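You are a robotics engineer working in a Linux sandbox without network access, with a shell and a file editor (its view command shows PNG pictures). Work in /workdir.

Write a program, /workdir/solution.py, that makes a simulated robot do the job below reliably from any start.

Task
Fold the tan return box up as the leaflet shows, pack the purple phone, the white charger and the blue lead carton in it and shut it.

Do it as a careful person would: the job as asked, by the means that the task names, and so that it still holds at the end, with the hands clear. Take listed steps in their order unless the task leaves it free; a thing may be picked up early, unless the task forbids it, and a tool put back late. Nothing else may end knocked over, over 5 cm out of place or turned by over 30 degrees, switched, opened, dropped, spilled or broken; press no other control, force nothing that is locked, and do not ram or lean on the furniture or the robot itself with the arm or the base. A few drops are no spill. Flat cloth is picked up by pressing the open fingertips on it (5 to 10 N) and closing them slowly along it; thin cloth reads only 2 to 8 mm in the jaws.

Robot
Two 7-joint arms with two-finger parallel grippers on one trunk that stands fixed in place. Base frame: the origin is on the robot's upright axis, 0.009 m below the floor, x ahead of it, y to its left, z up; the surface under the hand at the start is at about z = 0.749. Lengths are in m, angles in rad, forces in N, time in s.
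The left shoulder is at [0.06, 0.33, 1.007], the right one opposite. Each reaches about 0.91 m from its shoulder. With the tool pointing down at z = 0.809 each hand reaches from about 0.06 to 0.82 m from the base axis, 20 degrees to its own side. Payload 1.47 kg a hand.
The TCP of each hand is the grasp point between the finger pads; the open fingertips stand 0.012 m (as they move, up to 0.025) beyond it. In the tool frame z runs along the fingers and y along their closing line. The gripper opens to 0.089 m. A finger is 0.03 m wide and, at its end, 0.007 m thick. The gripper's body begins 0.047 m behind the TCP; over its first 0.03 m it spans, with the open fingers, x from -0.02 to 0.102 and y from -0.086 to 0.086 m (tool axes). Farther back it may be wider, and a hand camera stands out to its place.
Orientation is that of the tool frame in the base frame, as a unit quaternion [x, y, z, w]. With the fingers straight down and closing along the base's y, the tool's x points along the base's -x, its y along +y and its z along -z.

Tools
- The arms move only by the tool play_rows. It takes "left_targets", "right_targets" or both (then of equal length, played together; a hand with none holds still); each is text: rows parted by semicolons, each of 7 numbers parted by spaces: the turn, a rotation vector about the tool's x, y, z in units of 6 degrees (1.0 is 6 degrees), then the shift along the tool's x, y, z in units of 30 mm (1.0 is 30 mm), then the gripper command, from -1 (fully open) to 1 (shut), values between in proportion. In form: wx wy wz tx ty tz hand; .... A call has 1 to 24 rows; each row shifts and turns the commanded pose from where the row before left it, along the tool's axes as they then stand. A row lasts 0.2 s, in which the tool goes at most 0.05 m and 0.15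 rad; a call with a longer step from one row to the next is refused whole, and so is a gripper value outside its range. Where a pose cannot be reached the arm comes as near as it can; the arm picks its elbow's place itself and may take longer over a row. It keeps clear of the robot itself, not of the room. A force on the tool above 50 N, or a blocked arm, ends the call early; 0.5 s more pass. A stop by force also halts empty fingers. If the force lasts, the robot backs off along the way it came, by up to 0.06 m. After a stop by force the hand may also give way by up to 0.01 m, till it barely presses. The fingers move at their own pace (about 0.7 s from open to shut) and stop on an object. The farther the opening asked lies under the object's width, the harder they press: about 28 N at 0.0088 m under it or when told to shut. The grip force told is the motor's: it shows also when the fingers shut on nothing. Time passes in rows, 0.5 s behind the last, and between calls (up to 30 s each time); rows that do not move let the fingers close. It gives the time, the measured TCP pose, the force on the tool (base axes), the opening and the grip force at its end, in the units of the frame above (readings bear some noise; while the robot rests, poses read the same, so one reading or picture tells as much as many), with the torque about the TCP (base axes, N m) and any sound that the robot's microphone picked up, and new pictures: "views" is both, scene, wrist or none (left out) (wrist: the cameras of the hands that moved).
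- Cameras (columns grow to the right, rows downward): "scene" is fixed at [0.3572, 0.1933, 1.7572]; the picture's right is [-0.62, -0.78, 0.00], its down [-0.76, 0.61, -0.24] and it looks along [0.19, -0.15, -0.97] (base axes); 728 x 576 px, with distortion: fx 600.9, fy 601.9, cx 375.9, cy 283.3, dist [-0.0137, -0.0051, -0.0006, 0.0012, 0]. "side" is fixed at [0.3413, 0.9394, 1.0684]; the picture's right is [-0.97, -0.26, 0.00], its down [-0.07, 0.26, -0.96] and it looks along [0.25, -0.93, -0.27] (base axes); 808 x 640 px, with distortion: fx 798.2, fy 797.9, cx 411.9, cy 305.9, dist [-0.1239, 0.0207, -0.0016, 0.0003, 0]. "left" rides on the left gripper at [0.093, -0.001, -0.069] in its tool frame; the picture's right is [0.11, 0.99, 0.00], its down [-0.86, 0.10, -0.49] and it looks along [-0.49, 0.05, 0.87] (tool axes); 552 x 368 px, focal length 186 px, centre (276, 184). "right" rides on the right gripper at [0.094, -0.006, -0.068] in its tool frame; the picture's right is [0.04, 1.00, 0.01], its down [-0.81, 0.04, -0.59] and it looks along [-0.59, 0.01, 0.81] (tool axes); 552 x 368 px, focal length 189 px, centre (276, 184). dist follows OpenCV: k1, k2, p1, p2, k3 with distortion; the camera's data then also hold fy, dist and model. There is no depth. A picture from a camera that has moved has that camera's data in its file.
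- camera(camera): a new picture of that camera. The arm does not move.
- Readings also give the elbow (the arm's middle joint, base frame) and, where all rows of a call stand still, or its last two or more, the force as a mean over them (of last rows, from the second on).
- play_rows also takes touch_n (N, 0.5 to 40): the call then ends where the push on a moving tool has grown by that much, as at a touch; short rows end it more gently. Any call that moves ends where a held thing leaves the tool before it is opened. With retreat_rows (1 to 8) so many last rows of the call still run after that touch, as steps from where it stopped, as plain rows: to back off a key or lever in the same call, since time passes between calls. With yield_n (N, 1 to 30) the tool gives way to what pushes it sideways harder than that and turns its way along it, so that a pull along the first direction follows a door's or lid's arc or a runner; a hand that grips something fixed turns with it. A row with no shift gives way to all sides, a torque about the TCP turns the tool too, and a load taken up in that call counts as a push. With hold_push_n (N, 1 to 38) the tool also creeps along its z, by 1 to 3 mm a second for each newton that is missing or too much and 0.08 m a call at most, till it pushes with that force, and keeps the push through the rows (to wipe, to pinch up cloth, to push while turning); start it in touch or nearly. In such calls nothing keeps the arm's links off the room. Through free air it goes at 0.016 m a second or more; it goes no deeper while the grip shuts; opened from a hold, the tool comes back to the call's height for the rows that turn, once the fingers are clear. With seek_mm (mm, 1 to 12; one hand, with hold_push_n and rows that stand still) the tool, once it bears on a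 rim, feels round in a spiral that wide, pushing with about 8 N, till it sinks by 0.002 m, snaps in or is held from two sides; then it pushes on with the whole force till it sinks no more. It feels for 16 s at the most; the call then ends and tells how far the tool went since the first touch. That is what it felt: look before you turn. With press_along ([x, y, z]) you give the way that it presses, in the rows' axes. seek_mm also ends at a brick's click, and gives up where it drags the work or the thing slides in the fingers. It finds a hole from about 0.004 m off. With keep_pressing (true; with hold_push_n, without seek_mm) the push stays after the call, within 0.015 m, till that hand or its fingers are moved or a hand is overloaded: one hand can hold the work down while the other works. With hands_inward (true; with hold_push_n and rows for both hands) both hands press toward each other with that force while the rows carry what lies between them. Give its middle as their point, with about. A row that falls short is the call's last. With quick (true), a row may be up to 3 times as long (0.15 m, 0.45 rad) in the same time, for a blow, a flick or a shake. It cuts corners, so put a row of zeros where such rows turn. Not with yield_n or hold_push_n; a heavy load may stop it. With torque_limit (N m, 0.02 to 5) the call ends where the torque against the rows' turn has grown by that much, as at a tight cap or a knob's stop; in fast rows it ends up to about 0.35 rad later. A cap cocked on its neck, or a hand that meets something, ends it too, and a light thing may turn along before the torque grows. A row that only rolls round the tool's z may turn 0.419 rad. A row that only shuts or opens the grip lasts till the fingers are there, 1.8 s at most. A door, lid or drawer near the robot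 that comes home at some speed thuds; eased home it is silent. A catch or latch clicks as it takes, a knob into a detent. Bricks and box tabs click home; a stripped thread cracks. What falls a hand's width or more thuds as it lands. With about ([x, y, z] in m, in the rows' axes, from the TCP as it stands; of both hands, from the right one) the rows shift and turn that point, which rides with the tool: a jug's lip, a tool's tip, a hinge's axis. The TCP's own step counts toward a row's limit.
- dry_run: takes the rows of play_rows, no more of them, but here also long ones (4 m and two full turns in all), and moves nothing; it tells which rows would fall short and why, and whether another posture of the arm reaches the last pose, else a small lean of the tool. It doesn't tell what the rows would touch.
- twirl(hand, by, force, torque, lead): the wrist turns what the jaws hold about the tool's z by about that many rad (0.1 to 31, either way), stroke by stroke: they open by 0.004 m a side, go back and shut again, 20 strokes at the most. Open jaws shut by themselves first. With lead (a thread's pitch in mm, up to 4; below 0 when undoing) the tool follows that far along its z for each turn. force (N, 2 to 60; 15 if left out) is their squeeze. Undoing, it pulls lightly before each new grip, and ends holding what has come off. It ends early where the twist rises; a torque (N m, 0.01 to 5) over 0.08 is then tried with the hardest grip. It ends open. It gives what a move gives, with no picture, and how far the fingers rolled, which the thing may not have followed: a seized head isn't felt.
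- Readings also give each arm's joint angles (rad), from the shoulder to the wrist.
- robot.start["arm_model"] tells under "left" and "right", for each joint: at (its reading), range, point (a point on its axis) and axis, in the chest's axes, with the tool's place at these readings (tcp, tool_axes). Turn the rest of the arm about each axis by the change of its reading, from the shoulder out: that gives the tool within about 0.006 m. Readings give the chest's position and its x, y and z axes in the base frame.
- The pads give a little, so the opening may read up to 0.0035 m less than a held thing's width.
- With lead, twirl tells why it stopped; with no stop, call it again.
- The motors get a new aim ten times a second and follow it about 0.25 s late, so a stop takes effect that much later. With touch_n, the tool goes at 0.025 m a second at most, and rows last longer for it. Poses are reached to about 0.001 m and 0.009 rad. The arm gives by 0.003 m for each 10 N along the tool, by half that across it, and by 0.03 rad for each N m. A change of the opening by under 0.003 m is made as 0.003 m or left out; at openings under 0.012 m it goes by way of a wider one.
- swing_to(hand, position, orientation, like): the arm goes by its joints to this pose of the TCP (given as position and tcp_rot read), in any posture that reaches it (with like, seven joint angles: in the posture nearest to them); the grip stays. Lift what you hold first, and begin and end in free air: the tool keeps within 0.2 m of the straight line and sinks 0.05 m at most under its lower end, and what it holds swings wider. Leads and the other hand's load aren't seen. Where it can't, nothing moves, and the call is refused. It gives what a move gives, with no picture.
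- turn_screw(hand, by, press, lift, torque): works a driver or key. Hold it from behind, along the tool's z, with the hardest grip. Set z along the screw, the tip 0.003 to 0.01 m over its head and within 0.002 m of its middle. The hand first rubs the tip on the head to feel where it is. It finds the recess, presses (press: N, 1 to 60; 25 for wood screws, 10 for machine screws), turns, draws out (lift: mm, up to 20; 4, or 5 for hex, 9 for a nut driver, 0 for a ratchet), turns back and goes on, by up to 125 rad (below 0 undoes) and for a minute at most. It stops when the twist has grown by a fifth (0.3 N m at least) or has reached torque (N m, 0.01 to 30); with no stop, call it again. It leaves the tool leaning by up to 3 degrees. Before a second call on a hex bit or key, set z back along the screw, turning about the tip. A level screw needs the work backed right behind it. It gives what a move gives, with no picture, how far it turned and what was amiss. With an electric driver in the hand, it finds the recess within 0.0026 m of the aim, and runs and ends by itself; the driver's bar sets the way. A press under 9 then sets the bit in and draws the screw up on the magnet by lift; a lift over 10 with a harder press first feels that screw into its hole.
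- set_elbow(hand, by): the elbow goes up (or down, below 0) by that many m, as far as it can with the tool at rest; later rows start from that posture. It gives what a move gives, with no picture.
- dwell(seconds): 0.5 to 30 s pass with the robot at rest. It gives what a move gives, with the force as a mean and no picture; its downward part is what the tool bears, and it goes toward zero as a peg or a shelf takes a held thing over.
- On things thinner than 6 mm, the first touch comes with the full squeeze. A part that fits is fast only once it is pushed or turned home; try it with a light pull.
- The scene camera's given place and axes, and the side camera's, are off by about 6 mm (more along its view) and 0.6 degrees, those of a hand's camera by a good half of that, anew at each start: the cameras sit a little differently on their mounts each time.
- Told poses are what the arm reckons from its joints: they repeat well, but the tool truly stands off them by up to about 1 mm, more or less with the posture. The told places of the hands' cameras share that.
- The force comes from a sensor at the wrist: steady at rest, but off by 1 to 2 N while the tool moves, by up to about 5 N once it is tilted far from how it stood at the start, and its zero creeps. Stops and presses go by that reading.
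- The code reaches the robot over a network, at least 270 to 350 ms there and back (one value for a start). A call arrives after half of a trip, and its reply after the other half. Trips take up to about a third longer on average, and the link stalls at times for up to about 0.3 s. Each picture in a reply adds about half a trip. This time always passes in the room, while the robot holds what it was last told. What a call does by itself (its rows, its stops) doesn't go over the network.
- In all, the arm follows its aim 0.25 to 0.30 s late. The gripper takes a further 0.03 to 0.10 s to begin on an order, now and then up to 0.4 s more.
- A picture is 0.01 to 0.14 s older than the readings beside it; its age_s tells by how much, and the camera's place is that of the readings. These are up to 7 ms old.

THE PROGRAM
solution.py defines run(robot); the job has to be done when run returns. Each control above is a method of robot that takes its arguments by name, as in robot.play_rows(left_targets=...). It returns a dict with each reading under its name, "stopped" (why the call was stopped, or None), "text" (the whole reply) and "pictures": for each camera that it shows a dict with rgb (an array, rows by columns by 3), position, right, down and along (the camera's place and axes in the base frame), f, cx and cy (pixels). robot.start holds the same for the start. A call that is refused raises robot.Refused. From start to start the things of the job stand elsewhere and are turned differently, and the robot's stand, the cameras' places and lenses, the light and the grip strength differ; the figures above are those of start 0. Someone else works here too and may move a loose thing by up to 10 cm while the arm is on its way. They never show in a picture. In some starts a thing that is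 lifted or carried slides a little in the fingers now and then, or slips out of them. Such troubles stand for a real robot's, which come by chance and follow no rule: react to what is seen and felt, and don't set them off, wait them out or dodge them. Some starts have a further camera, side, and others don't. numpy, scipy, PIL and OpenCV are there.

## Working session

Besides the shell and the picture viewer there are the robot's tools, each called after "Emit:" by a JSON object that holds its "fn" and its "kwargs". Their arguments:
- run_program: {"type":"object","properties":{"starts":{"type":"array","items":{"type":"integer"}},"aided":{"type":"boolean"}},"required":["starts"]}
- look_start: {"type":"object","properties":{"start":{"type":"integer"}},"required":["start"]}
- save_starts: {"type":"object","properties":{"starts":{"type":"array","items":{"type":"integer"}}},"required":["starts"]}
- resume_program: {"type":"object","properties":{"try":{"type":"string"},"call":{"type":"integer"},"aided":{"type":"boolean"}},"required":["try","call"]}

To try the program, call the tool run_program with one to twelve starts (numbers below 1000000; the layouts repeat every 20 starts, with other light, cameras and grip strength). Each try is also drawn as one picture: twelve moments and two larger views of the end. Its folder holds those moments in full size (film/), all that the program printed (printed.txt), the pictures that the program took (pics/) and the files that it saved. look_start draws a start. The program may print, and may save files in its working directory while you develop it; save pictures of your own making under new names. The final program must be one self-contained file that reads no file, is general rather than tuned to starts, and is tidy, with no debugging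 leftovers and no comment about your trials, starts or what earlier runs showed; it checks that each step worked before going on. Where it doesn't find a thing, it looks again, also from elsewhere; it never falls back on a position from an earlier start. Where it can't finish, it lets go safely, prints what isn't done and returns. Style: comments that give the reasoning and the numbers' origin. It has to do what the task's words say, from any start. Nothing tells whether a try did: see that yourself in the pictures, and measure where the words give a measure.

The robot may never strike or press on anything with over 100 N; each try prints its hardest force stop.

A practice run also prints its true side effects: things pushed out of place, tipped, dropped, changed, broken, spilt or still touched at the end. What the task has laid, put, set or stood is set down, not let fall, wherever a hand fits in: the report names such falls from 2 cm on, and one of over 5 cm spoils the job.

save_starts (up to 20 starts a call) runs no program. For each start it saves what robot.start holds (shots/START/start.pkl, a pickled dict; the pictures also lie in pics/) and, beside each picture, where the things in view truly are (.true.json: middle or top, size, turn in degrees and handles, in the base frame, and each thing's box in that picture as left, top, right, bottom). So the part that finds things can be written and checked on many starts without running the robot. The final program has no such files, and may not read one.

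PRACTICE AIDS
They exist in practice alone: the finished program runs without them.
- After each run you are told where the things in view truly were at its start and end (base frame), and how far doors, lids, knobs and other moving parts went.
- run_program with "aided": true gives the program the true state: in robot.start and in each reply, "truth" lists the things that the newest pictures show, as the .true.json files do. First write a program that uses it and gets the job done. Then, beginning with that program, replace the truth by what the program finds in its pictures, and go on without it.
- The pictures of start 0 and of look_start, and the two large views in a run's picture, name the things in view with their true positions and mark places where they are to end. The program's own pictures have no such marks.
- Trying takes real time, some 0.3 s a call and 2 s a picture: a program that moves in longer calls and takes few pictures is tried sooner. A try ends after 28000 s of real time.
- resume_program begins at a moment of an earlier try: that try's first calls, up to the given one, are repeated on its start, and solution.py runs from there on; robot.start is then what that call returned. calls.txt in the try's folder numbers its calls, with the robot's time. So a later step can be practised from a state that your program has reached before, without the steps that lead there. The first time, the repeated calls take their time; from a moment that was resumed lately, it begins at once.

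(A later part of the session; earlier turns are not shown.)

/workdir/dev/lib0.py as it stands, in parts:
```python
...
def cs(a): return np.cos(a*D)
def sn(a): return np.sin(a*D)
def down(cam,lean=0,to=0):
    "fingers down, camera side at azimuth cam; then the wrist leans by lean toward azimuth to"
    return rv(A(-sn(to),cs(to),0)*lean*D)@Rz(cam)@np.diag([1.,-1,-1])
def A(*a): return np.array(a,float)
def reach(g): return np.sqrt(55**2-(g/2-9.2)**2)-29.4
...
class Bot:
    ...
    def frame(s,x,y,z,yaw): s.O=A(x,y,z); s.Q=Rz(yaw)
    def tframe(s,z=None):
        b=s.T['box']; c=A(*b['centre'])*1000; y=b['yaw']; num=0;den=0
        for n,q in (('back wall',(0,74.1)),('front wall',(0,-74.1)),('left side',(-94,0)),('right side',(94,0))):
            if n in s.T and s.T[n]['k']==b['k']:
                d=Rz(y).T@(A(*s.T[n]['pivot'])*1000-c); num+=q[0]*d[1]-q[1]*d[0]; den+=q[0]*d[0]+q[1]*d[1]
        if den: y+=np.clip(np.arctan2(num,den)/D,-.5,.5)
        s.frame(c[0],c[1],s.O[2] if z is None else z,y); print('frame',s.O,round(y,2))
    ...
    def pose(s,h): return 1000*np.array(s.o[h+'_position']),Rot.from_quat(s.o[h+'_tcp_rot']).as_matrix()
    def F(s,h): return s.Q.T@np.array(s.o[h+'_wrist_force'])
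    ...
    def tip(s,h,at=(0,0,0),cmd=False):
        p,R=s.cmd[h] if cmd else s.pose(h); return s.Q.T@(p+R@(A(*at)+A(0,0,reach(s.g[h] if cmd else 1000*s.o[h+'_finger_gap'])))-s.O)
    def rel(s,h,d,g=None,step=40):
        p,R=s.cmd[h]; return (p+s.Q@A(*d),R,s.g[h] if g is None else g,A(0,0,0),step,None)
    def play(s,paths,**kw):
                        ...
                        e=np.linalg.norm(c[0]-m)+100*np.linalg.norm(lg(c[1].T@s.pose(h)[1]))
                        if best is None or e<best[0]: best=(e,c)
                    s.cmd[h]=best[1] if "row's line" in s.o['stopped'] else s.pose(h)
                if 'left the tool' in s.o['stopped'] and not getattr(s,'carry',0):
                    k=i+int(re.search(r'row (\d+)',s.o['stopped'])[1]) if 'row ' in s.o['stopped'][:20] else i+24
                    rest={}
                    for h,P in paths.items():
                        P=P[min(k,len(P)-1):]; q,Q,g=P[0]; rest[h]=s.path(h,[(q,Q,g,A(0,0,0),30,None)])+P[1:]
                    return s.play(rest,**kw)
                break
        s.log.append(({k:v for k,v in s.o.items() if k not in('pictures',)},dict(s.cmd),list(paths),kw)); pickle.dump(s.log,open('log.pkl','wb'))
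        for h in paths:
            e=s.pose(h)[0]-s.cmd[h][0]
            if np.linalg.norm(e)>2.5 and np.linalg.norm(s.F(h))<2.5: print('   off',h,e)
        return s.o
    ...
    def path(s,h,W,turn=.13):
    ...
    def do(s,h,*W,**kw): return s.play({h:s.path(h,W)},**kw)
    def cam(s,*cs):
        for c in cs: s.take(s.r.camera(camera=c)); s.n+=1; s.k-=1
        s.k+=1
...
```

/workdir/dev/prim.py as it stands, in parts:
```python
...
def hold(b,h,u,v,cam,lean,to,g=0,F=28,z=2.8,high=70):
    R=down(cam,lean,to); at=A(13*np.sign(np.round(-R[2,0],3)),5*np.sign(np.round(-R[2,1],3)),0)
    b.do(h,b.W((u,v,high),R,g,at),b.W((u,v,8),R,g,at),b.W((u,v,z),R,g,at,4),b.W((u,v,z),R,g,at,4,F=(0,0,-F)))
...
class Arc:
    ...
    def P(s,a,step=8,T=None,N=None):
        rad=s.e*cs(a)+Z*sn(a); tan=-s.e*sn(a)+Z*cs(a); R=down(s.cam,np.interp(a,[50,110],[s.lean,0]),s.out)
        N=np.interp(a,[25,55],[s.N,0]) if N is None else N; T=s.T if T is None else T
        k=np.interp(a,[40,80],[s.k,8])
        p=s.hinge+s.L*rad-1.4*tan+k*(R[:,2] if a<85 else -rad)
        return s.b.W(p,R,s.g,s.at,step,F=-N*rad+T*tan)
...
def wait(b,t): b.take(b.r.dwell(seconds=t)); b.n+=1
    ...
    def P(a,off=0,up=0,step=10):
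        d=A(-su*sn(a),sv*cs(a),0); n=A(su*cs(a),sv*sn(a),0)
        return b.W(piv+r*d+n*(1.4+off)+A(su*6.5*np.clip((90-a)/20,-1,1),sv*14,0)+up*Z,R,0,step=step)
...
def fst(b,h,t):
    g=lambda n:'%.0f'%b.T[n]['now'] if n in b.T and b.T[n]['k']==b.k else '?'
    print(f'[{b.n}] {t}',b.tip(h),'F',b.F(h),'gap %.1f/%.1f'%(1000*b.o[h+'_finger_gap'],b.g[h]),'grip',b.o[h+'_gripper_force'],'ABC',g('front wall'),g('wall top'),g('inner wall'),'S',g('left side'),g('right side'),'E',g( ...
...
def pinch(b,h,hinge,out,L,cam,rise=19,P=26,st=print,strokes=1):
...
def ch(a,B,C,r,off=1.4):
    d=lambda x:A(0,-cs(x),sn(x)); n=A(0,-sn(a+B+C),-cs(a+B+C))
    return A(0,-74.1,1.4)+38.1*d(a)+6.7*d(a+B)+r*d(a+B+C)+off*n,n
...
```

Emit:
{"fn": "resume_program", "kwargs": {"try": "017_start0", "call": 57, "aided": true}}

```text
start 0: the program ran to its end; ended at 186 s after 18 calls; force stops 0; side effects: return box is still touched; picture: runs/028_start0/film.png
truly, at the start (base frame, m): tan return box middle [0.558, 0.165, 0.751], turned 2.0 degrees; purple phone middle [0.631, -0.121, 0.784], turned 4.0 degrees; tan return box inside top [0.558, 0.166, 0.752], turned 2.0 degrees; white charger middle [0.559, -0.155, 0.766], turned 148.0 degrees; blue lead carton middle [0.484, -0.155, 0.765], turned 112.0 degrees; tan return box back wall middle [0.555, 0.258, 0.751], turned to -0.0 degrees (shut 90.0, open 0.0); tan return box right back ear middle [0.668, 0.26, 0.751], turned to 0.0 degrees (shut 90.0, open 0.0); tan return box lid middle [0.553, 0.346, 0.751], turned to 0.0 degrees (shut 90.0, open 0.0); tan return box right lid wing middle [0.656, 0.351, 0.751], turned to 0.0 degrees (shut 90.0, open 0.0); tan return box right side middle [0.671, 0.168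, 0.751], turned to 0.0 degrees (shut 90.0, open 0.0); tan return box left back ear middle [0.443, 0.254, 0.751], turned to 0.0 degrees (shut 90.0, open 0.0); red job board middle [0.564, -0.139, 0.762], turned -74.0 degrees; tan return box left lid wing middle [0.449, 0.345, 0.751], turned to 0.0 degrees (shut 90.0, open 0.0); tan return box lid flap middle [0.55, 0.429, 0.751], turned to 0.0 degrees (shut 90.0, open 0.0); tan return box left side middle [0.445, 0.161, 0.751], turned to 0.0 degrees (shut 90.0, open 0.0); tan return box front wall middle [0.561, 0.071, 0.751], turned to -0.0 degrees (shut 90.0, open 0.0)
truly, at the end (base frame, m): tan return box middle [0.557, 0.166, 0.751], turned 1.0 degrees; purple phone middle [0.631, -0.121, 0.784], turned 4.0 degrees; tan return box inside top [0.557, 0.168, 0.752], turned 1.0 degrees; white charger middle [0.559, -0.155, 0.766], turned 148.0 degrees; blue lead carton middle [0.484, -0.155, 0.765], turned 112.0 degrees; tan return box back wall middle [0.555, 0.259, 0.751], turned to 0.0 degrees (shut 90.0, open 0.0); tan return box inner wall middle [0.56, 0.049, 0.789], turned to 54.3 degrees (shut 90.0, open 0.0); tan return box wall top middle [0.56, 0.055, 0.769], turned to 1.4 degrees (shut 90.0, open 0.0); tan return box left back ear middle [0.477, 0.236, 0.775], turned to 86.1 degrees (shut 90.0, open 0.0); tan return box right back ear middle [0.635, 0.239, 0.776], turned to 87.9 degrees (shut 90.0, open 0.0); tan return box front wall middle [0.559, 0.075, 0.759], turned to 26.1 degrees (shut 90.0, open 0.0); tan return box left front ear middle [0.482, 0.092, 0.776], turned to 86.5 degrees (shut 90.0, open 0.0); tan return box right front ear middle [0.637, 0.097, 0.776], turned to 89.5 degrees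 (shut 90.0, open 0.0); tan return box left side middle [0.457, 0.163, 0.769], turned to 73.3 degrees (shut 90.0, open 0.0); tan return box right side middle [0.657, 0.168, 0.769], turned to 71.0 degrees (shut 90.0, open 0.0); tan return box lid middle [0.553, 0.347, 0.751], turned to 0.0 degrees (shut 90.0, open 0.0)
truly, parts that move: tan return box back wall turns from 90 (shut) to 0 (open) degrees: -0 at the start, -0 to -0 on the way, 0 at the end; tan return box right back ear turns from 90 (shut) to 0 (open) degrees: 0 at the start, 0 to 87.9 on the way, 87.9 at the end; tan return box lid turns from 90 (shut) to 0 (open) degrees: 0 at the start, 0 to 0 on the way, 0 at the end; tan return box right lid wing turns from 90 (shut) to 0 (open) degrees: 0 at the start, 0 to 0 on the way, 0 at the end; tan return box right side turns from 90 (shut) to 0 (open) degrees: 0 at the start, 0 to 71 on the way, 71 at the end; tan return box left back ear turns from 90 (shut) to 0 (open) degrees: 0 at the start, 0 to 86.1 on the way, 86.1 at the end; tan return box left lid wing turns from 90 (shut) to 0 (open) degrees: 0 at the start, 0 to 0 on the way, 0 at the end; tan return box lid flap turns from 90 (shut) to 0 (open) degrees: 0 at the start, 0 to 0 on the way, 0 at the end
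frame [557. 165. 749.] 1.19
[2] hold t=154.6 l:[-0.7 45.8  3.5] F[-1.2  0.3 31.5] g0.0 r:[ -38.9 -141.2   73.6] F[-0.3  0.7  0.6] g0.0 LBE=86 LFE=86 LS=73 RBE=88 RFE=90 RS=71 | box [0. 0. 2.] 1.0 0 
[4] hook [  -0.1 -132.1    1.2] F [ 0.5 -8.1  2.3] gap 44.9/44.0 grip 3.4 ABC -0 0 0 S 73 71 E 86 90 [0. 0.] 1.0
[6] first [   0.1 -103.4   62.3] F [-0.8 -6.4  3.9] gap 44.9/44.0 grip 3.2 ABC 36 13 12 S 73 71 E 86 90 [0. 1.] 1.0
[8] up [  0.1 -84.9  65.6] F [-0.9 -1.2 -0.3] gap 11.9/12.0 grip 0.6 ABC 73 6 5 S 73 71 E 86 90 [0. 1.] 1.0
[9] grip [  0.5 -84.2  66.4] F [-0.7 -0.8  0.3] gap 3.3/0.0 grip 25.1 ABC 75 7 7 S 73 71 E 86 90 [0. 1.] 1.0
[11] half [   0.5 -107.3   45.2] F [-3.5  0.1  4.1] gap 3.3/0.0 grip 25.7 ABC 29 13 60 S 73 71 E 86 90 [0. 1.] 1.0
[12] down [   0.4 -110.3   26.1] F [-2.2  0.   3.7] gap 3.3/0.0 grip 25.0 ABC 4 10 97 S 73 71 E 86 90 [0. 1.] 1.0
[14] held [   0.4 -110.3   25.8] F [-2.  -0.1  3.4] gap 3.3/0.0 grip 24.6 ABC 4 9 98 S 73 71 E 86 90 [0. 1.] 1.0
[15] back [   0.6 -110.6   44.2] F [-1.2 -0.4 -0.1] gap 3.3/0.0 grip 25.6 ABC 28 3 64 S 73 71 E 86 90 [0. 1.] 1.0
[16] open [   1.1 -111.6   44.7] F [-0.4 -0.4 -0.1] gap 24.1/24.0 grip 0.1 ABC 26 1 54 S 73 71 E 86 90 [0. 1.] 1.0
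[17] free [   0.  -108.7   70.9] F [-0.4 -0.7 -0.7] gap 24.1/24.0 grip 0.1 ABC 26 1 54 S 73 71 E 86 90 [0. 1.] 1.0
```

```bash
cd /workdir && tail -3 runs/028_start0/calls.txt | cut -c1-150 && cat >> dev/prim.py <<'EOF'
def roll(b,h,cam):
    st=lambda t:fst(b,h,t); sg=np.sign(-down(cam)[1,1])
    def W(a,B,C,lean,F=0,off=0,up=0,step=10):
        back=a+B+C>180+lean; p,n=ch(a,B,C,31-13*back,1.4+off)
        return b.W(p+up*Z,down(cam,lean,-90),0,(0,sg*6.5*(1 if back else -1),0),step,F=-F*(n if a+B+C<180 else Z))
    b.do(h,W(26,1,54,0,0,14,22),W(26,1,54,0,0,14,22),W(26,1,54,0,0,14),W(26,1,54,0),W(42,5,66,0,2),W(58,7,74,0,3),W(74,9,80,3,4),W(88,9,80,10,4)); st('up'); b.cam('right')
    b.do(h,W(88,14,96,22,6)); st('110')
    b.do(h,W(88,26,98,33,7),W(88,38,98,36,9)); st('136'); b.cam('right')
    b.do(h,W(88,48,98,36,9)); st('146'); b.cam('right'); wait(b,2); st('held')
    b.do(h,W(88,30,85,36,3),W(80,24,68,36),W(62,20,56,36,0,4),W(50,20,54,36,0,10)); st('free'); b.cam('right')
EOF
cat > dev/e2.py <<'EOF'
def run(robot):
    b=Bot(robot); b.cam('right'); b.frame(557,165.6,749,1.19)
    roll(b,'right',0)
EOF
cat dev/lib0.py dev/prim.py dev/e2.py > solution.py
```

```text
73 184.0 s play_rows
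74 185.0 s play_rows
75 185.3 s camera
```

Emit:
{"fn": "resume_program", "kwargs": {"try": "028_start0", "call": 74, "aided": true}}

```text
start 0: the program ran to its end; ended at 202 s after 11 calls; force stops 0; side effects: return box is still touched; return box inner is still touched; picture: runs/029_start0/film.png
truly, at the start (base frame, m): tan return box middle [0.558, 0.165, 0.751], turned 2.0 degrees; purple phone middle [0.631, -0.121, 0.784], turned 4.0 degrees; tan return box inside top [0.558, 0.166, 0.752], turned 2.0 degrees; white charger middle [0.559, -0.155, 0.766], turned 148.0 degrees; blue lead carton middle [0.484, -0.155, 0.765], turned 112.0 degrees; tan return box back wall middle [0.555, 0.258, 0.751], turned to -0.0 degrees (shut 90.0, open 0.0); tan return box right back ear middle [0.668, 0.26, 0.751], turned to 0.0 degrees (shut 90.0, open 0.0); tan return box lid middle [0.553, 0.346, 0.751], turned to 0.0 degrees (shut 90.0, open 0.0); tan return box right lid wing middle [0.656, 0.351, 0.751], turned to 0.0 degrees (shut 90.0, open 0.0); tan return box right side middle [0.671, 0.168, 0.751], turned to 0.0 degrees (shut 90.0, open 0.0); tan return box left back ear middle [0.443, 0.254, 0.751], turned to 0.0 degrees (shut 90.0, open 0.0); red job board middle [0.564, -0.139, 0.762], turned -74.0 degrees; tan return box left lid wing middle [0.449, 0.345, 0.751], turned to 0.0 degrees (shut 90.0, open 0.0); tan return box lid flap middle [0.55, 0.429, 0.751], turned to 0.0 degrees (shut 90.0, open 0.0); tan return box left side middle [0.445, 0.161, 0.751], turned to 0.0 degrees (shut 90.0, open 0.0); tan return box front wall middle [0.561, 0.071, 0.751], turned to -0.0 degrees (shut 90.0, open 0.0)
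truly, at the end (base frame, m): tan return box middle [0.557, 0.166, 0.751], turned 1.0 degrees; purple phone middle [0.631, -0.121, 0.784], turned 4.0 degrees; tan return box inside top [0.557, 0.167, 0.752], turned 1.0 degrees; white charger middle [0.559, -0.155, 0.766], turned 148.0 degrees; blue lead carton middle [0.484, -0.155, 0.765], turned 112.0 degrees; tan return box inner wall middle [0.559, 0.069, 0.803], turned to 55.0 degrees (shut 90.0, open 0.0); tan return box back wall middle [0.555, 0.259, 0.751], turned to 0.0 degrees (shut 90.0, open 0.0); tan return box wall top middle [0.559, 0.065, 0.783], turned to 1.6 degrees (shut 90.0, open 0.0); tan return box front wall middle [0.559, 0.079, 0.765], turned to 50.2 degrees (shut 90.0, open 0.0); tan return box right back ear middle [0.633, 0.239, 0.774], turned to 87.9 degrees (shut 90.0, open 0.0); tan return box left back ear middle [0.477, 0.236, 0.775], turned to 86.1 degrees (shut 90.0, open 0.0); tan return box right front ear middle [0.635, 0.097, 0.775], turned to 89.5 degrees (shut 90.0, open 0.0); tan return box left front ear middle [0.482, 0.092, 0.775], turned to 86.5 degrees (shut 90.0, open 0.0); tan return box right side middle [0.656, 0.168, 0.769], turned to 76.0 degrees (shut 90.0, open 0.0); tan return box left side middle [0.458, 0.163, 0.769], turned to 74.2 degrees (shut 90.0, open 0.0); tan return box lid middle [0.553, 0.347, 0.751], turned to -0.0 degrees (shut 90.0, open 0.0)
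truly, parts that move: tan return box back wall turns from 90 (shut) to 0 (open) degrees: -0 at the start, -0 to -0 on the way, 0 at the end; tan return box right back ear turns from 90 (shut) to 0 (open) degrees: 0 at the start, 0 to 87.9 on the way, 87.9 at the end; tan return box lid turns from 90 (shut) to 0 (open) degrees: 0 at the start, 0 to 0 on the way, -0 at the end; tan return box right lid wing turns from 90 (shut) to 0 (open) degrees: 0 at the start, 0 to 0 on the way, 0 at the end; tan return box right side turns from 90 (shut) to 0 (open) degrees: 0 at the start, 0 to 76 on the way, 76 at the end; tan return box left back ear turns from 90 (shut) to 0 (open) degrees: 0 at the start, 0 to 86.1 on the way, 86.1 at the end; tan return box left lid wing turns from 90 (shut) to 0 (open) degrees: 0 at the start, 0 to 0 on the way, 0 at the end; tan return box lid flap turns from 90 (shut) to 0 (open) degrees: 0 at the start, 0 to 0 on the way, 0 at the end
[2] up [  0.1 -49.4  48.6] F [-0.1 -1.8  3.9] gap 0.0/0.0 grip 22.7 ABC 83 8 87 S 73 71 E 87 98 [0.  0.4] 1.0
[4] 110 [  0.2 -43.2  45.6] F [-2.8  3.5 16.8] gap 0.0/0.0 grip 22.2 ABC 91 7 87 S 73 74 E 93 110 [0.  0.4] 1.0
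[5] 136 [  0.2 -44.7  48. ] F [-1.7  4.9 20.7] gap 0.0/0.0 grip 22.1 ABC 89 9 87 S 73 74 E 89 107 [0.  0.4] 1.0
[7] 146 [  0.2 -45.6  48. ] F [-1.5  5.  23.9] gap 0.0/0.0 grip 22.8 ABC 88 9 88 S 73 74 E 89 106 [0.  0.4] 1.0
[9] held [  0.2 -45.4  47.5] F [-2.4  4.2 23.7] gap 0.0/0.0 grip 22.5 ABC 88 9 90 S 74 76 E 89 106 [0.  0.4] 1.0
[10] free [  0.  -97.   66.7] F [-0.8  0.6  0.7] gap 0.0/0.0 grip 22.6 ABC 50 2 55 S 74 76 E 86 90 [0.  0.4] 1.0
```

```bash
cd /workdir && ./v - 'pics.*right' 3 1.1
```

```text
5 (810, 1821, 3)
```

View /workdir/dev/a.png

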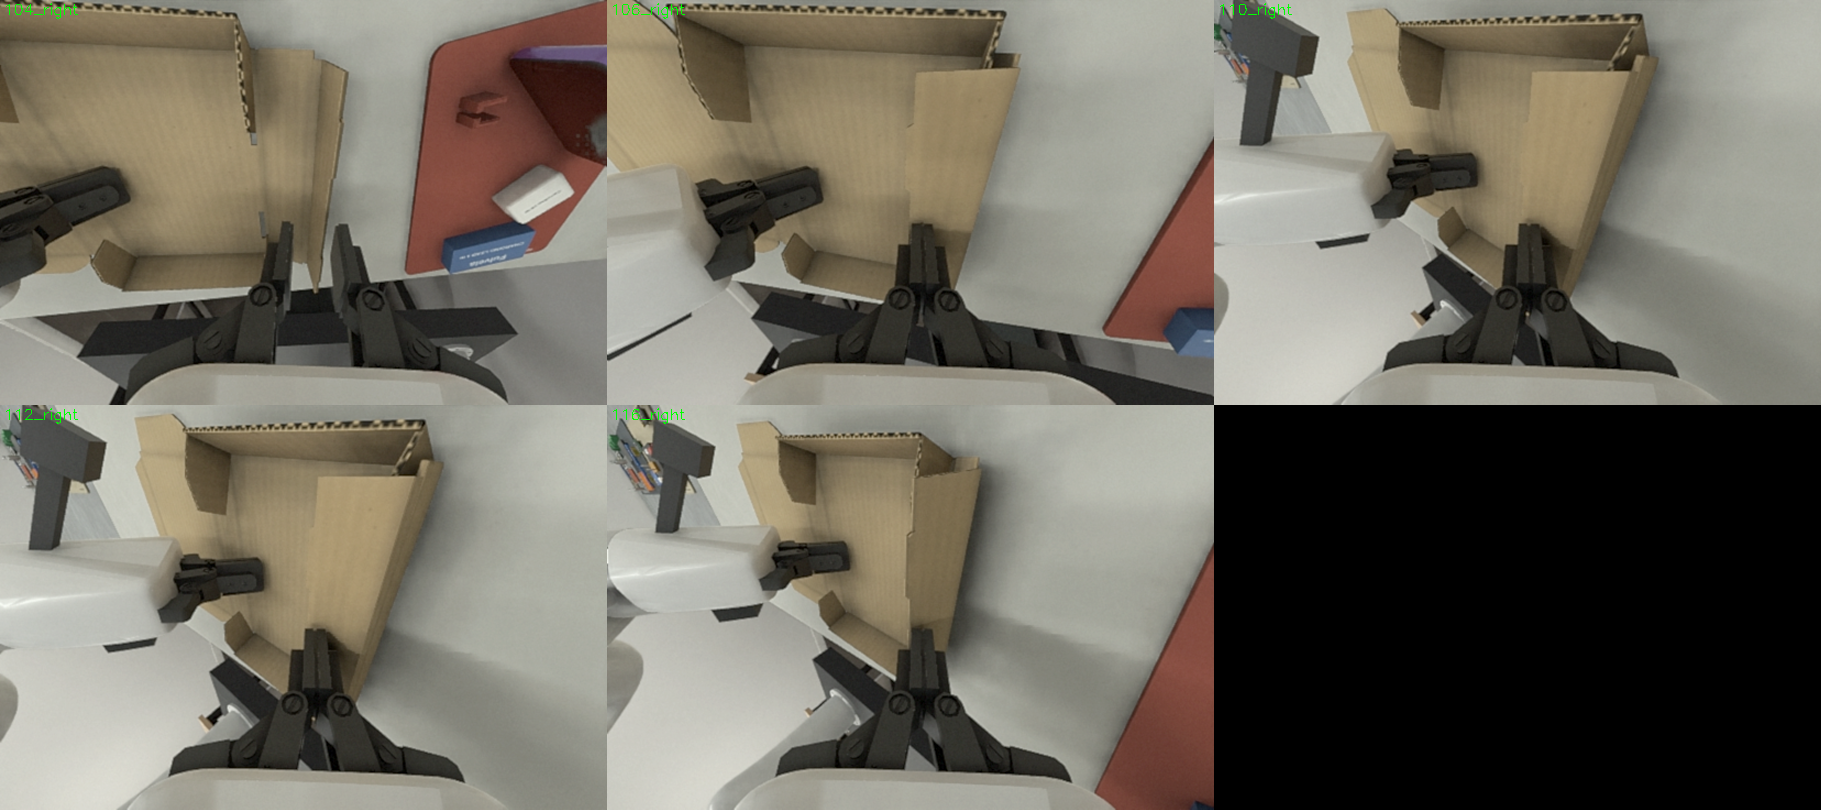

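```bash
cd /workdir && cat >> dev/prim.py <<'EOF'
def brace(b,h,F):
    "add a force to what the hand already applies"
    p,R=b.cmd[h]; at=A(0,0,reach(b.g[h])); return (p+R@at,R,b.g[h],at,40,b.Q@A(*F))
def fold2(b,h,name,hinge,out,L,cam,to,T=20,N=14,holder=None):
    e=A(cs(out),sn(out),0); sg=np.sign(down(cam)[:,1]@e); H0=A(*hinge,1.4)
    def st(t): print(f'[{b.n}] {t}',b.tip(h),'F',b.F(h),'gap %.1f'%(1000*b.o[h+'_finger_gap']),name,b.T[name]['now'] if name in b.T and b.T[name]['k']==b.k else '?',(b.Q.T@(A(*b.T['box']['centre'])*1000-b.O))[:2],b.T['box']['yaw'],'H',b.F(holder))
    def W(p,lean,step=10,F=None,g=44): return b.W(p,down(cam,lean,out),g,(0,sg*g/2,0),step,F)
    rad=lambda a:e*cs(a)+Z*sn(a); tan=lambda a:Z*cs(a)-e*sn(a); P=lambda a,r=L:H0+r*rad(a)-1.4*tan(a)
    b.do(holder,brace(b,holder,6*e))
    b.do(h,W(P(0,L+6)+70*Z,2,40),W(P(0,L+6)+6*Z,2,40),W(P(0,L+6),2,3,-2*Z),W(P(0),2,3,-2*Z),W(P(0),2,3,-2*Z-N*e)); st('hook'); b.cam(h)
    b.do(h,*[W(P(a),2+a/6,F=-(N-a/8)*rad(a)+min(a/3,5)*tan(a)) for a in (2,6,12,19,26,33,40)]); st('40'); wait(b,2); st('held')
    o=[W(P(28),8,F=-4*e),W(P(16,L+3),8),W(P(0,L+3)+Z,8)]
    b.do(h,*o); st('set'); b.do(holder,brace(b,holder,-6*e))
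    o=[W(P(a)+8*down(cam,l,out)[:,2],l,F=-n*rad(a)+t*tan(a)) for a,l,n,t in ((15,8,5,0),(25,10,5,3),(38,10,3,4.5),(52,8,0,4.5),(66,6,0,4.5),(80,3,0,4.5))]
    o+=[W(P(a,L-8),0,F=6*tan(a),g=g) for a,g in ((95,44),(108,36),(120,27),(130,18),(130,12))]
    b.do(h,*o); st(130)
    S=lambda a,f,step=10:b.W(P(a,L-6),down(cam),0,(0,-sg*6.5,0),step,f*tan(a))
    b.do(h,S(125,4),S(125,4),S(130,6)); st('shut')
    for a,f in ((140,10),(146,16),(152,22),(158,28)):
        b.do(h,S(a,f)); st(a)
    wait(b,2); st('held')
    b.do(h,S(140,6),*[S(a,0) for a in (125,110,95,80)]); b.do(h,b.rel(h,(0,0,45))); st('free')
EOF
cat > dev/e2.py <<'EOF'
def run(robot):
    b=Bot(robot); b.cam('side','scene'); b.tframe(749); W=b.W
    hold(b,'right',0,-45,0,35,-90,F=36); b.st('hold')
    fold2(b,'left','left side',(-94,30),180,38,450,150,holder='right')
EOF
cat dev/lib0.py dev/prim.py dev/e2.py > solution.py; head -4 runs/003_start0/calls.txt; grep -n "def run" -A8 runs/016_start0/solution.py
```

```text
1 5.5 s play_rows
2 9.2 s play_rows
3 9.6 s camera
4 12.1 s play_rows
185:def run(robot):
186-    b=Bot(robot); b.cam('side'); b.tframe(749); W=b.W
187-    hold(b,'right',0,-52,-90,30,-90,g=70); b.st('hold')
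188-    fold(b,'left','left side',(-94,35),180,38,90,142); b.cam('side'); b.tframe()
189-    fold(b,'left','right side',(94,35),0,38,90,142); b.cam('side'); b.tframe()
190-    ear(b,'left',1,1,90); ear(b,'left',-1,1,90)
191-    unhold(b,'right'); hold(b,'right',40,-145,-90,35,-90,g=40,F=15); b.cam('side')
192-    ear(b,'left',-1,-1,90); b.do('left',W((0,20,80),down(90)))
193-    unhold(b,'right',20); hold(b,'right',-40,-145,-90,35,-90,g=40,F=15,high=20)
```

Emit:
{"fn": "resume_program", "kwargs": {"try": "003_start0", "call": 2, "aided": true}}

```text
start 0: the program ran to its end; ended at 47 s after 20 calls; force stops 0; side effects: return box is still touched; picture: runs/030_start0/film.png
truly, at the start (base frame, m): tan return box middle [0.558, 0.165, 0.751], turned 2.0 degrees; purple phone middle [0.631, -0.121, 0.784], turned 4.0 degrees; tan return box inside top [0.558, 0.166, 0.752], turned 2.0 degrees; white charger middle [0.559, -0.155, 0.766], turned 148.0 degrees; blue lead carton middle [0.484, -0.155, 0.765], turned 112.0 degrees; tan return box back wall middle [0.555, 0.258, 0.751], turned to -0.0 degrees (shut 90.0, open 0.0); tan return box right back ear middle [0.668, 0.26, 0.751], turned to 0.0 degrees (shut 90.0, open 0.0); tan return box lid middle [0.553, 0.346, 0.751], turned to 0.0 degrees (shut 90.0, open 0.0); tan return box right lid wing middle [0.656, 0.351, 0.751], turned to 0.0 degrees (shut 90.0, open 0.0); tan return box right side middle [0.671, 0.168, 0.751], turned to 0.0 degrees (shut 90.0, open 0.0); tan return box left back ear middle [0.443, 0.254, 0.751], turned to 0.0 degrees (shut 90.0, open 0.0); red job board middle [0.564, -0.139, 0.762], turned -74.0 degrees; tan return box left lid wing middle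 [0.449, 0.345, 0.751], turned to 0.0 degrees (shut 90.0, open 0.0); tan return box lid flap middle [0.55, 0.429, 0.751], turned to 0.0 degrees (shut 90.0, open 0.0); tan return box left side middle [0.445, 0.161, 0.751], turned to 0.0 degrees (shut 90.0, open 0.0); tan return box front wall middle [0.561, 0.071, 0.751], turned to -0.0 degrees (shut 90.0, open 0.0)
truly, at the end (base frame, m): tan return box middle [0.562, 0.165, 0.751], turned 2.0 degrees; purple phone middle [0.631, -0.121, 0.784], turned 4.0 degrees; tan return box inside top [0.562, 0.167, 0.752], turned 2.0 degrees; white charger middle [0.559, -0.155, 0.766], turned 148.0 degrees; blue lead carton middle [0.484, -0.155, 0.765], turned 112.0 degrees; tan return box front wall middle [0.565, 0.072, 0.751], turned to 0.0 degrees (shut 90.0, open 0.0); tan return box wall top middle [0.565, 0.05, 0.751], turned to -0.0 degrees (shut 90.0, open 0.0); tan return box inner wall middle [0.566, 0.028, 0.751], turned to -0.0 degrees (shut 90.0, open 0.0); tan return box left side middle [0.449, 0.162, 0.751], turned to 0.0 degrees (shut 90.0, open 0.0); tan return box left back ear middle [0.447, 0.255, 0.751], turned to 0.0 degrees (shut 90.0, open 0.0); tan return box right front ear middle [0.677, 0.074, 0.751], turned to 0.0 degrees (shut 90.0, open 0.0); tan return box left front ear middle [0.452, 0.068, 0.751], turned to 0.0 degrees (shut 90.0, open 0.0); tan return box right side middle [0.675, 0.169, 0.751], turned to 0.0 degrees (shut 90.0, open 0.0); tan return box back wall middle [0.56, 0.259, 0.751], turned to -0.0 degrees (shut 90.0, open 0.0); tan return box left lid wing middle [0.453, 0.346, 0.751], turned to 0.0 degrees (shut 90.0, open 0.0); tan return box right back ear middle [0.672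, 0.261, 0.751], turned to 0.0 degrees (shut 90.0, open 0.0)
truly, parts that move: tan return box back wall turns from 90 (shut) to 0 (open) degrees: -0 at the start, -0 to -0 on the way, -0 at the end; tan return box right back ear turns from 90 (shut) to 0 (open) degrees: 0 at the start, 0 to 0 on the way, 0 at the end; tan return box lid turns from 90 (shut) to 0 (open) degrees: 0 at the start, 0 to 0 on the way, 0 at the end; tan return box right lid wing turns from 90 (shut) to 0 (open) degrees: 0 at the start, 0 to 0 on the way, 0 at the end; tan return box right side turns from 90 (shut) to 0 (open) degrees: 0 at the start, 0 to 0 on the way, 0 at the end; tan return box left back ear turns from 90 (shut) to 0 (open) degrees: 0 at the start, 0 to 0 on the way, 0 at the end; tan return box left lid wing turns from 90 (shut) to 0 (open) degrees: 0 at the start, 0 to 0 on the way, 0 at the end; tan return box lid flap turns from 90 (shut) to 0 (open) degrees: 0 at the start, 0 to 0 on the way, 0 at the end
frame [558. 165. 749.] 1.55
[3] hold t=15.9 l:[ -0.5 199.6 201.2] F[ 0.2  0.2 -0.1] g0.0 r:[  0.1 -41.2   3.8] F[-4.8 -4.1 28.2] g0.0  | box [0. 0. 2.] 2.0 0 
[5] hook [-108.8   29.7    1.4] F [-9.1  1.8  4.3] gap 45.5 left side 0.0 [0. 0.] 2.0 H [ 1.3 -3.5 28. ]
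   stopped: stopped in row 3 (left hand): the held thing left the tool; the commanded pose is now the measured one
[8] 40 [-95.2  30.5  29.3] F [ 0.3 -0.  -0.3] gap 43.6 left side 0.0 [ 2.  -0.1] 1.0 H [-1.   0.1  4.1]
[9] held [-95.1  30.4  29.3] F [ 0.1  0.1 -0.4] gap 43.6 left side 0.0 [ 2.  -0.1] 1.0 H [-1.1  0.2  4.2]
[10] set [-113.7   29.9    3.9] F [ 0.3  0.2 -0.2] gap 43.9 left side 0.0 [2.  0.9] 1.0 H [-1.1  0.4  4.2]
   off right [11.   1.1 25. ]
[12] 130 [-67.5  30.1  24.5] F [-0.  -0.1 -0.4] gap 11.9 left side 0.0 [ 4.  -0.1] 1.0 H [-0.4  0.9  0.8]
[13] shut [-78.6  31.2  25.7] F [ 0.1 -0.1 -0.4] gap 0.0 left side 0.0 [ 4.  -0.1] 1.0 H [-0.6  0.8  0.7]
[14] 140 [-74.4  30.8  20.8] F [-0.  -0.1  0.3] gap 0.0 left side 0.0 [ 4.  -0.1] 2.0 H [-0.5  0.9  0.7]
[15] 146 [-71.8  31.9  15.9] F [ 0.   0.  -0.2] gap 0.0 left side 0.0 [ 4.  -0.1] 2.0 H [-0.4  1.   0.7]
[16] 152 [-70.3  32.   10.1] F [ 0.2 -0.1 -0.1] gap 0.0 left side 0.0 [ 4.  -0.1] 2.0 H [-0.5  0.8  0.9]
[17] 158 [-71.1  33.5   3.7] F [ 0.1  0.3 -0.5] gap 0.0 left side 0.0 [ 4.  -0.1] 2.0 H [-0.4  0.7  0.9]
[18] held [-71.2  33.1   3.8] F [ 0.1  0.1 -0.2] gap 0.0 left side 0.0 [ 4.  -0.1] 2.0 H [-0.3  0.9  0.8]
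[20] free [-106.3   31.1   77.7] F [ 0.4  0.2 -0.1] gap 0.0 left side 0.0 [ 4.  -0.1] 2.0 H [-0.6  0.8  0.7]
```

```bash
cd /workdir && python3 - <<'EOF'
s=open('dev/prim.py').read()
i=s.index("    b.do(holder,brace(b,holder,6*e))"); j=s.index("    o=[W(P(a)+8*down")
s=s[:i]+"""    pinch(b,h,hinge,out,L,cam,st=st); b.cam(h)
    b.do(h,W(P(0,L+5)+8*Z,8),W(P(0,L+5)+Z,8,4))
"""+s[j:]
s=s.replace("o=[W(P(a)+8*down(cam,l,out)[:,2],l,F=-n*rad(a)+t*tan(a)) for a,l,n,t in ((15,8,5,0),(25,10,5,3),","o=[W(P(a)+min(8,L*sn(a)-1)*down(cam,l,out)[:,2],l,F=-n*rad(a)+t*tan(a)) for a,l,n,t in ((10,8,7,0),(17,8,7,3),(26,10,6,4.5),")
open('dev/prim.py','w').write(s)
s=open('dev/lib0.py').read()
s=s.replace("""                    return s.play(rest,**kw)""","""                    for h in H:
                        if h not in paths: q,Q=s.cmd[h]; s.cmd[h]=s.pose(h); rest[h]=s.path(h,[(q,Q,s.g[h],A(0,0,0),30,None)])
                    return s.play(rest,**kw)""")
open('dev/lib0.py','w').write(s)
EOF
cat dev/lib0.py dev/prim.py dev/e2.py > solution.py
```

```text
(no output)
```

Emit:
{"fn": "resume_program", "kwargs": {"try": "003_start0", "call": 2, "aided": true}}

```text
start 0: the program ran to its end; ended at 49 s after 20 calls; force stops 0; side effects: return box is still touched; picture: runs/031_start0/film.png
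truly, at the start (base frame, m): tan return box middle [0.558, 0.165, 0.751], turned 2.0 degrees; purple phone middle [0.631, -0.121, 0.784], turned 4.0 degrees; tan return box inside top [0.558, 0.166, 0.752], turned 2.0 degrees; white charger middle [0.559, -0.155, 0.766], turned 148.0 degrees; blue lead carton middle [0.484, -0.155, 0.765], turned 112.0 degrees; tan return box back wall middle [0.555, 0.258, 0.751], turned to -0.0 degrees (shut 90.0, open 0.0); tan return box right back ear middle [0.668, 0.26, 0.751], turned to 0.0 degrees (shut 90.0, open 0.0); tan return box lid middle [0.553, 0.346, 0.751], turned to 0.0 degrees (shut 90.0, open 0.0); tan return box right lid wing middle [0.656, 0.351, 0.751], turned to 0.0 degrees (shut 90.0, open 0.0); tan return box right side middle [0.671, 0.168, 0.751], turned to 0.0 degrees (shut 90.0, open 0.0); tan return box left back ear middle [0.443, 0.254, 0.751], turned to 0.0 degrees (shut 90.0, open 0.0); red job board middle [0.564, -0.139, 0.762], turned -74.0 degrees; tan return box left lid wing middle [0.449, 0.345, 0.751], turned to 0.0 degrees (shut 90.0, open 0.0); tan return box lid flap middle [0.55, 0.429, 0.751], turned to 0.0 degrees (shut 90.0, open 0.0); tan return box left side middle [0.445, 0.161, 0.751], turned to 0.0 degrees (shut 90.0, open 0.0); tan return box front wall middle [0.561, 0.071, 0.751], turned to -0.0 degrees (shut 90.0, open 0.0)
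truly, at the end (base frame, m): tan return box middle [0.559, 0.166, 0.751], turned 2.0 degrees; purple phone middle [0.631, -0.121, 0.784], turned 4.0 degrees; tan return box inside top [0.559, 0.167, 0.752], turned 2.0 degrees; white charger middle [0.559, -0.155, 0.766], turned 148.0 degrees; blue lead carton middle [0.484, -0.155, 0.765], turned 112.0 degrees; tan return box front wall middle [0.562, 0.072, 0.751], turned to 0.0 degrees (shut 90.0, open 0.0); tan return box wall top middle [0.562, 0.05, 0.751], turned to -0.0 degrees (shut 90.0, open 0.0); tan return box inner wall middle [0.563, 0.028, 0.751], turned to -0.0 degrees (shut 90.0, open 0.0); tan return box left side middle [0.461, 0.163, 0.77], turned to 79.5 degrees (shut 90.0, open 0.0); tan return box left back ear middle [0.447, 0.251, 0.767], turned to -32.9 degrees (shut 90.0, open 0.0); tan return box left front ear middle [0.452, 0.072, 0.767], turned to -32.3 degrees (shut 90.0, open 0.0); tan return box right front ear middle [0.674, 0.075, 0.751], turned to 0.0 degrees (shut 90.0, open 0.0); tan return box right side middle [0.672, 0.169, 0.751], turned to 0.0 degrees (shut 90.0, open 0.0); tan return box back wall middle [0.556, 0.259, 0.751], turned to 0.0 degrees (shut 90.0, open 0.0); tan return box left lid wing middle [0.45, 0.346, 0.751], turned to 0.0 degrees (shut 90.0, open 0.0); tan return box right back ear middle [0.669, 0.261, 0.751], turned to 0.0 degrees (shut 90.0, open 0.0)
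truly, parts that move: tan return box back wall turns from 90 (shut) to 0 (open) degrees: -0 at the start, -0 to -0 on the way, 0 at the end; tan return box right back ear turns from 90 (shut) to 0 (open) degrees: 0 at the start, 0 to 0 on the way, 0 at the end; tan return box lid turns from 90 (shut) to 0 (open) degrees: 0 at the start, 0 to 0 on the way, -0 at the end; tan return box right lid wing turns from 90 (shut) to 0 (open) degrees: 0 at the start, 0 to 0 on the way, 0 at the end; tan return box right side turns from 90 (shut) to 0 (open) degrees: 0 at the start, 0 to 0 on the way, 0 at the end; tan return box left back ear turns from 90 (shut) to 0 (open) degrees: 0 at the start, -67.2 to 0 on the way, -32.9 at the end; tan return box left lid wing turns from 90 (shut) to 0 (open) degrees: 0 at the start, 0 to 0 on the way, 0 at the end; tan return box lid flap turns from 90 (shut) to 0 (open) degrees: 0 at the start, 0 to 0 on the way, 0 at the end
frame [558. 165. 749.] 1.55
[3] hold t=15.9 l:[ -0.5 199.7 201.1] F[ 0.3  0.3 -0.1] g0.0 r:[  0.1 -41.3   3.8] F[-5.8 -4.  28.6] g0.0  | box [0. 0. 2.] 2.0 0 
[5] shut [-95.   30.    1.2] F [-1.1  2.  19.1] gap 73.6 left side 0.0 [0. 0.] 2.0 H [-4.5 -3.4 27.5]
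[6] top [-96.2  29.8  10.7] F [-0.  -0.2 23.9] gap 62.4 left side 28.1 [0. 0.] 2.0 H [-4.  -3.1 27. ]
[7] held [-96.6  29.8  10.4] F [ 0.2  0.1 23.3] gap 62.0 left side 27.8 [0. 0.] 2.0 H [-4.1 -3.  27.1]
[8] off [-97.   30.1   9.3] F [ 0.   0.1 -0.3] gap 79.9 left side 11.3 [0. 0.] 2.0 H [-4.7 -3.4 27.8]
[11] 130 [-67.1  30.5  26.3] F [-1.4  0.1  4. ] gap 12.5 left side 128.2 [ 1. -0.] 1.0 H [-2.6 -1.9 26.2]
[12] shut [-76.7  30.4  31. ] F [-2.2  2.4 11.8] gap 4.3 left side 115.8 [ 1. -0.] 1.0 H [-2.9 -2.4 26.9]
[13] 140 [-70.8  30.5  27.8] F [-0.3  1.1 13.9] gap 5.0 left side 126.6 [ 1. -0.] 1.0 H [-2.8 -2.  26.7]
[14] 146 [-67.1  30.5  25. ] F [ 1.4  0.7 17.7] gap 5.0 left side 134.6 [ 1. -0.] 1.0 H [-2.8 -2.1 26.7]
[15] 152 [-64.5  30.5  22.2] F [ 0.1  1.6 24.3] gap 5.0 left side 140.7 [ 1. -0.] 1.0 H [-2.4 -1.9 26.2]
[16] 158 [-61.9  30.6  19. ] F [ 1.4 -0.2 29.5] gap 5.0 left side 148.3 [ 1. -0.] 1.0 H [-3.1 -2.8 27.4]
[17] held [-60.   30.5  14.8] F [ 9.9 -1.9 16.1] gap 3.3 left side 157.1 [ 1. -0.] 2.0 H [-2.8 -2.  26.7]
   stopped: stopped in row 7 (left hand): the held thing left the tool; the commanded pose is now the measured one
[20] free [-108.1   30.4   77.5] F [ 0.2 -0.  -0.5] gap 0.0 left side 79.5 [1. 1.] 2.0 H [-5.6 -4.6 32.5]
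```

```bash
cd /workdir && cat >> dev/prim.py <<'EOF'
def over(b,h,name,hinge,out,L,cam,a0,steps,a1=80,t=2):
    e=A(cs(out),sn(out),0); sg=np.sign(down(cam)[:,1]@e); H0=A(*hinge,1.4)
    rad=lambda a:e*cs(a)+Z*sn(a); tan=lambda a:Z*cs(a)-e*sn(a); P=lambda a,r=L:H0+r*rad(a)-1.4*tan(a)
    S=lambda a,f,off=0,up=0,step=10:b.W((P(a,L-6) if a>90 else P(a)-6*Z)+off*e+up*Z,down(cam),0,(0,-sg*6.5,0),step,f*tan(a))
    o=[S(a0,0,8,40,40),S(a0,0,8),S(a0,0),S(90,3)]
    for a,f in steps:
        b.do(h,*o,S(a,f)); o=[]; b.st(a)
    wait(b,t); b.st('held')
    b.do(h,*[S(x,0) for x in np.linspace(a-8,a1,5)],S(a1,0,6),S(a1,0,6,40,20)); b.st('free')
EOF
cat > dev/e2.py <<'EOF'
def run(robot):
    b=Bot(robot); b.cam('side','scene'); b.tframe(749); W=b.W
    hold(b,'right',0,-45,0,35,-90,F=36); b.st('hold')
    over(b,'left','left side',(-94,30),180,38,450,70,((95,4),(105,6),(120,8)))
EOF
cat dev/lib0.py dev/prim.py dev/e2.py > solution.py
```

```text
(no output)
```

Emit:
{"fn": "resume_program", "kwargs": {"try": "017_start0", "call": 57, "aided": true}}

```text
start 0: the program ran to its end; ended at 165 s after 8 calls; force stops 0; side effects: return box is still touched; picture: runs/032_start0/film.png
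truly, at the start (base frame, m): tan return box middle [0.558, 0.165, 0.751], turned 2.0 degrees; purple phone middle [0.631, -0.121, 0.784], turned 4.0 degrees; tan return box inside top [0.558, 0.166, 0.752], turned 2.0 degrees; white charger middle [0.559, -0.155, 0.766], turned 148.0 degrees; blue lead carton middle [0.484, -0.155, 0.765], turned 112.0 degrees; tan return box back wall middle [0.555, 0.258, 0.751], turned to -0.0 degrees (shut 90.0, open 0.0); tan return box right back ear middle [0.668, 0.26, 0.751], turned to 0.0 degrees (shut 90.0, open 0.0); tan return box lid middle [0.553, 0.346, 0.751], turned to 0.0 degrees (shut 90.0, open 0.0); tan return box right lid wing middle [0.656, 0.351, 0.751], turned to 0.0 degrees (shut 90.0, open 0.0); tan return box right side middle [0.671, 0.168, 0.751], turned to 0.0 degrees (shut 90.0, open 0.0); tan return box left back ear middle [0.443, 0.254, 0.751], turned to 0.0 degrees (shut 90.0, open 0.0); red job board middle [0.564, -0.139, 0.762], turned -74.0 degrees; tan return box left lid wing middle [0.449, 0.345, 0.751], turned to 0.0 degrees (shut 90.0, open 0.0); tan return box lid flap middle [0.55, 0.429, 0.751], turned to 0.0 degrees (shut 90.0, open 0.0); tan return box left side middle [0.445, 0.161, 0.751], turned to 0.0 degrees (shut 90.0, open 0.0); tan return box front wall middle [0.561, 0.071, 0.751], turned to -0.0 degrees (shut 90.0, open 0.0)
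truly, at the end (base frame, m): tan return box middle [0.565, 0.163, 0.751], turned -2.0 degrees; purple phone middle [0.631, -0.121, 0.784], turned 4.0 degrees; tan return box inside top [0.565, 0.164, 0.752], turned -2.0 degrees; white charger middle [0.559, -0.155, 0.766], turned 148.0 degrees; blue lead carton middle [0.484, -0.155, 0.765], turned 112.0 degrees; tan return box front wall middle [0.562, 0.069, 0.751], turned to 0.0 degrees (shut 90.0, open 0.0); tan return box wall top middle [0.561, 0.047, 0.751], turned to -0.1 degrees (shut 90.0, open 0.0); tan return box left front ear middle [0.488, 0.093, 0.774], turned to 86.5 degrees (shut 90.0, open 0.0); tan return box right front ear middle [0.641, 0.089, 0.776], turned to 89.4 degrees (shut 90.0, open 0.0); tan return box inner wall middle [0.56, 0.025, 0.751], turned to 0.1 degrees (shut 90.0, open 0.0); tan return box left side middle [0.468, 0.166, 0.77], turned to 78.7 degrees (shut 90.0, open 0.0); tan return box left back ear middle [0.492, 0.238, 0.773], turned to 86.1 degrees (shut 90.0, open 0.0); tan return box right side middle [0.665, 0.159, 0.769], turned to 71.0 degrees (shut 90.0, open 0.0); tan return box right back ear middle [0.647, 0.231, 0.776], turned to 87.8 degrees (shut 90.0, open 0.0); tan return box back wall middle [0.569, 0.256, 0.751], turned to 0.0 degrees (shut 90.0, open 0.0); tan return box left lid wing middle [0.469, 0.35, 0.751], turned to 0.0 degrees (shut 90.0, open 0.0)
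truly, parts that move: tan return box back wall turns from 90 (shut) to 0 (open) degrees: -0 at the start, -0 to -0 on the way, 0 at the end; tan return box right back ear turns from 90 (shut) to 0 (open) degrees: 0 at the start, 0 to 87.9 on the way, 87.8 at the end; tan return box lid turns from 90 (shut) to 0 (open) degrees: 0 at the start, 0 to 0 on the way, 0 at the end; tan return box right lid wing turns from 90 (shut) to 0 (open) degrees: 0 at the start, 0 to 0 on the way, 0 at the end; tan return box right side turns from 90 (shut) to 0 (open) degrees: 0 at the start, 0 to 71 on the way, 71 at the end; tan return box left back ear turns from 90 (shut) to 0 (open) degrees: 0 at the start, 0 to 86.1 on the way, 86.1 at the end; tan return box left lid wing turns from 90 (shut) to 0 (open) degrees: 0 at the start, 0 to 0 on the way, 0 at the end; tan return box lid flap turns from 90 (shut) to 0 (open) degrees: 0 at the start, 0 to 0 on the way, 0 at the end
frame [557. 165. 749.] 1.19
[3] hold t=153.2 l:[  1.1  99.7 120.4] F[ 0.3 -0.2 -0.3] g0.0 r:[ -0.  -40.9   4.1] F[ 0.5 -0.9 29.3] g0.0 LBE=86 LFE=86 LS=73 RBE=88 RFE=90 RS=71 | box [-1.  0.  2.] 1.0 0 
[4] 95 t=156.5 l:[-100.5   29.7   33.6] F[-5.8  0.9  0.4] g0.0 r:[ -0.  -40.9   4. ] F[ 0.3 -1.1 29.2] g0.0 LBE=86 LFE=86 LS=92 RBE=88 RFE=90 RS=71 | box [-1.  0.  2.] 1.0 0 
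[5] 105 t=157.6 l:[-97.4  30.8  33. ] F[-15.2   3.    7.3] g0.0 r:[  1.5 -41.3   4. ] F[ 2.5 -0.6 28.6] g0.0 LBE=86 LFE=86 LS=92 RBE=88 RFE=90 RS=71 | box [ 2. -0.  2.] 0.0 0 
[6] 120 t=158.6 l:[-90.9  32.   31.8] F[-20.6   5.9  15.7] g0.0 r:[  4.1 -43.5   3.9] F[ 5.3 -1.3 26.8] g0.0 LBE=86 LFE=86 LS=92 RBE=88 RFE=89 RS=71 | box [ 8.  -2.2  2. ] -2.0 0 
[7] held t=161.5 l:[-90.6  32.   31.8] F[-19.9   5.9  15.3] g0.0 r:[  4.4 -43.6   3.9] F[ 5.6 -1.2 26.9] g0.0 LBE=86 LFE=86 LS=92 RBE=88 RFE=89 RS=71 | box [ 8.  -2.2  2. ] -2.0 0 
[8] free t=165.0 l:[-115.3   30.9   72. ] F[ 0.3 -0.  -0.3] g0.0 r:[  4.3 -43.5   3.9] F[ 4.5 -2.1 28. ] g0.0 LBE=86 LFE=86 LS=79 RBE=88 RFE=89 RS=71 | box [ 8.  -2.2  2. ] -2.0 0
```

```bash
cd /workdir && sed -n 9,15p runs/031_start0/calls.txt && cat > dev/e2.py <<'EOF'
def run(robot):
    b=Bot(robot); b.cam('side'); b.tframe(749); W=b.W; b.st()
    wait(b,1)
    P=lambda a,r=30:A(-94-r*cs(a)-1.4*sn(a),30,1.4+r*sn(a)-1.4*cs(a))
    b.do('left',*[W(P(a),down(90),20,(0,-10,0),10) for a in (115,100,85,70,60)]); b.do('left',b.rel('left',(0,0,30))); b.st('free')
    over(b,'left','left side',(-94,30),180,38,450,60,((110,5),(128,6),(138,8),(146,10),(152,12),(158,14),(164,16)),88)
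    b.cam('side')
EOF
cat dev/lib0.py dev/prim.py dev/e2.py > solution.py
```

```text
9 27.1 s dwell
10 28.8 s play_rows
11 29.2 s camera
12 31.0 s play_rows
13 34.5 s play_rows
14 36.2 s play_rows
15 37.2 s play_rows
```

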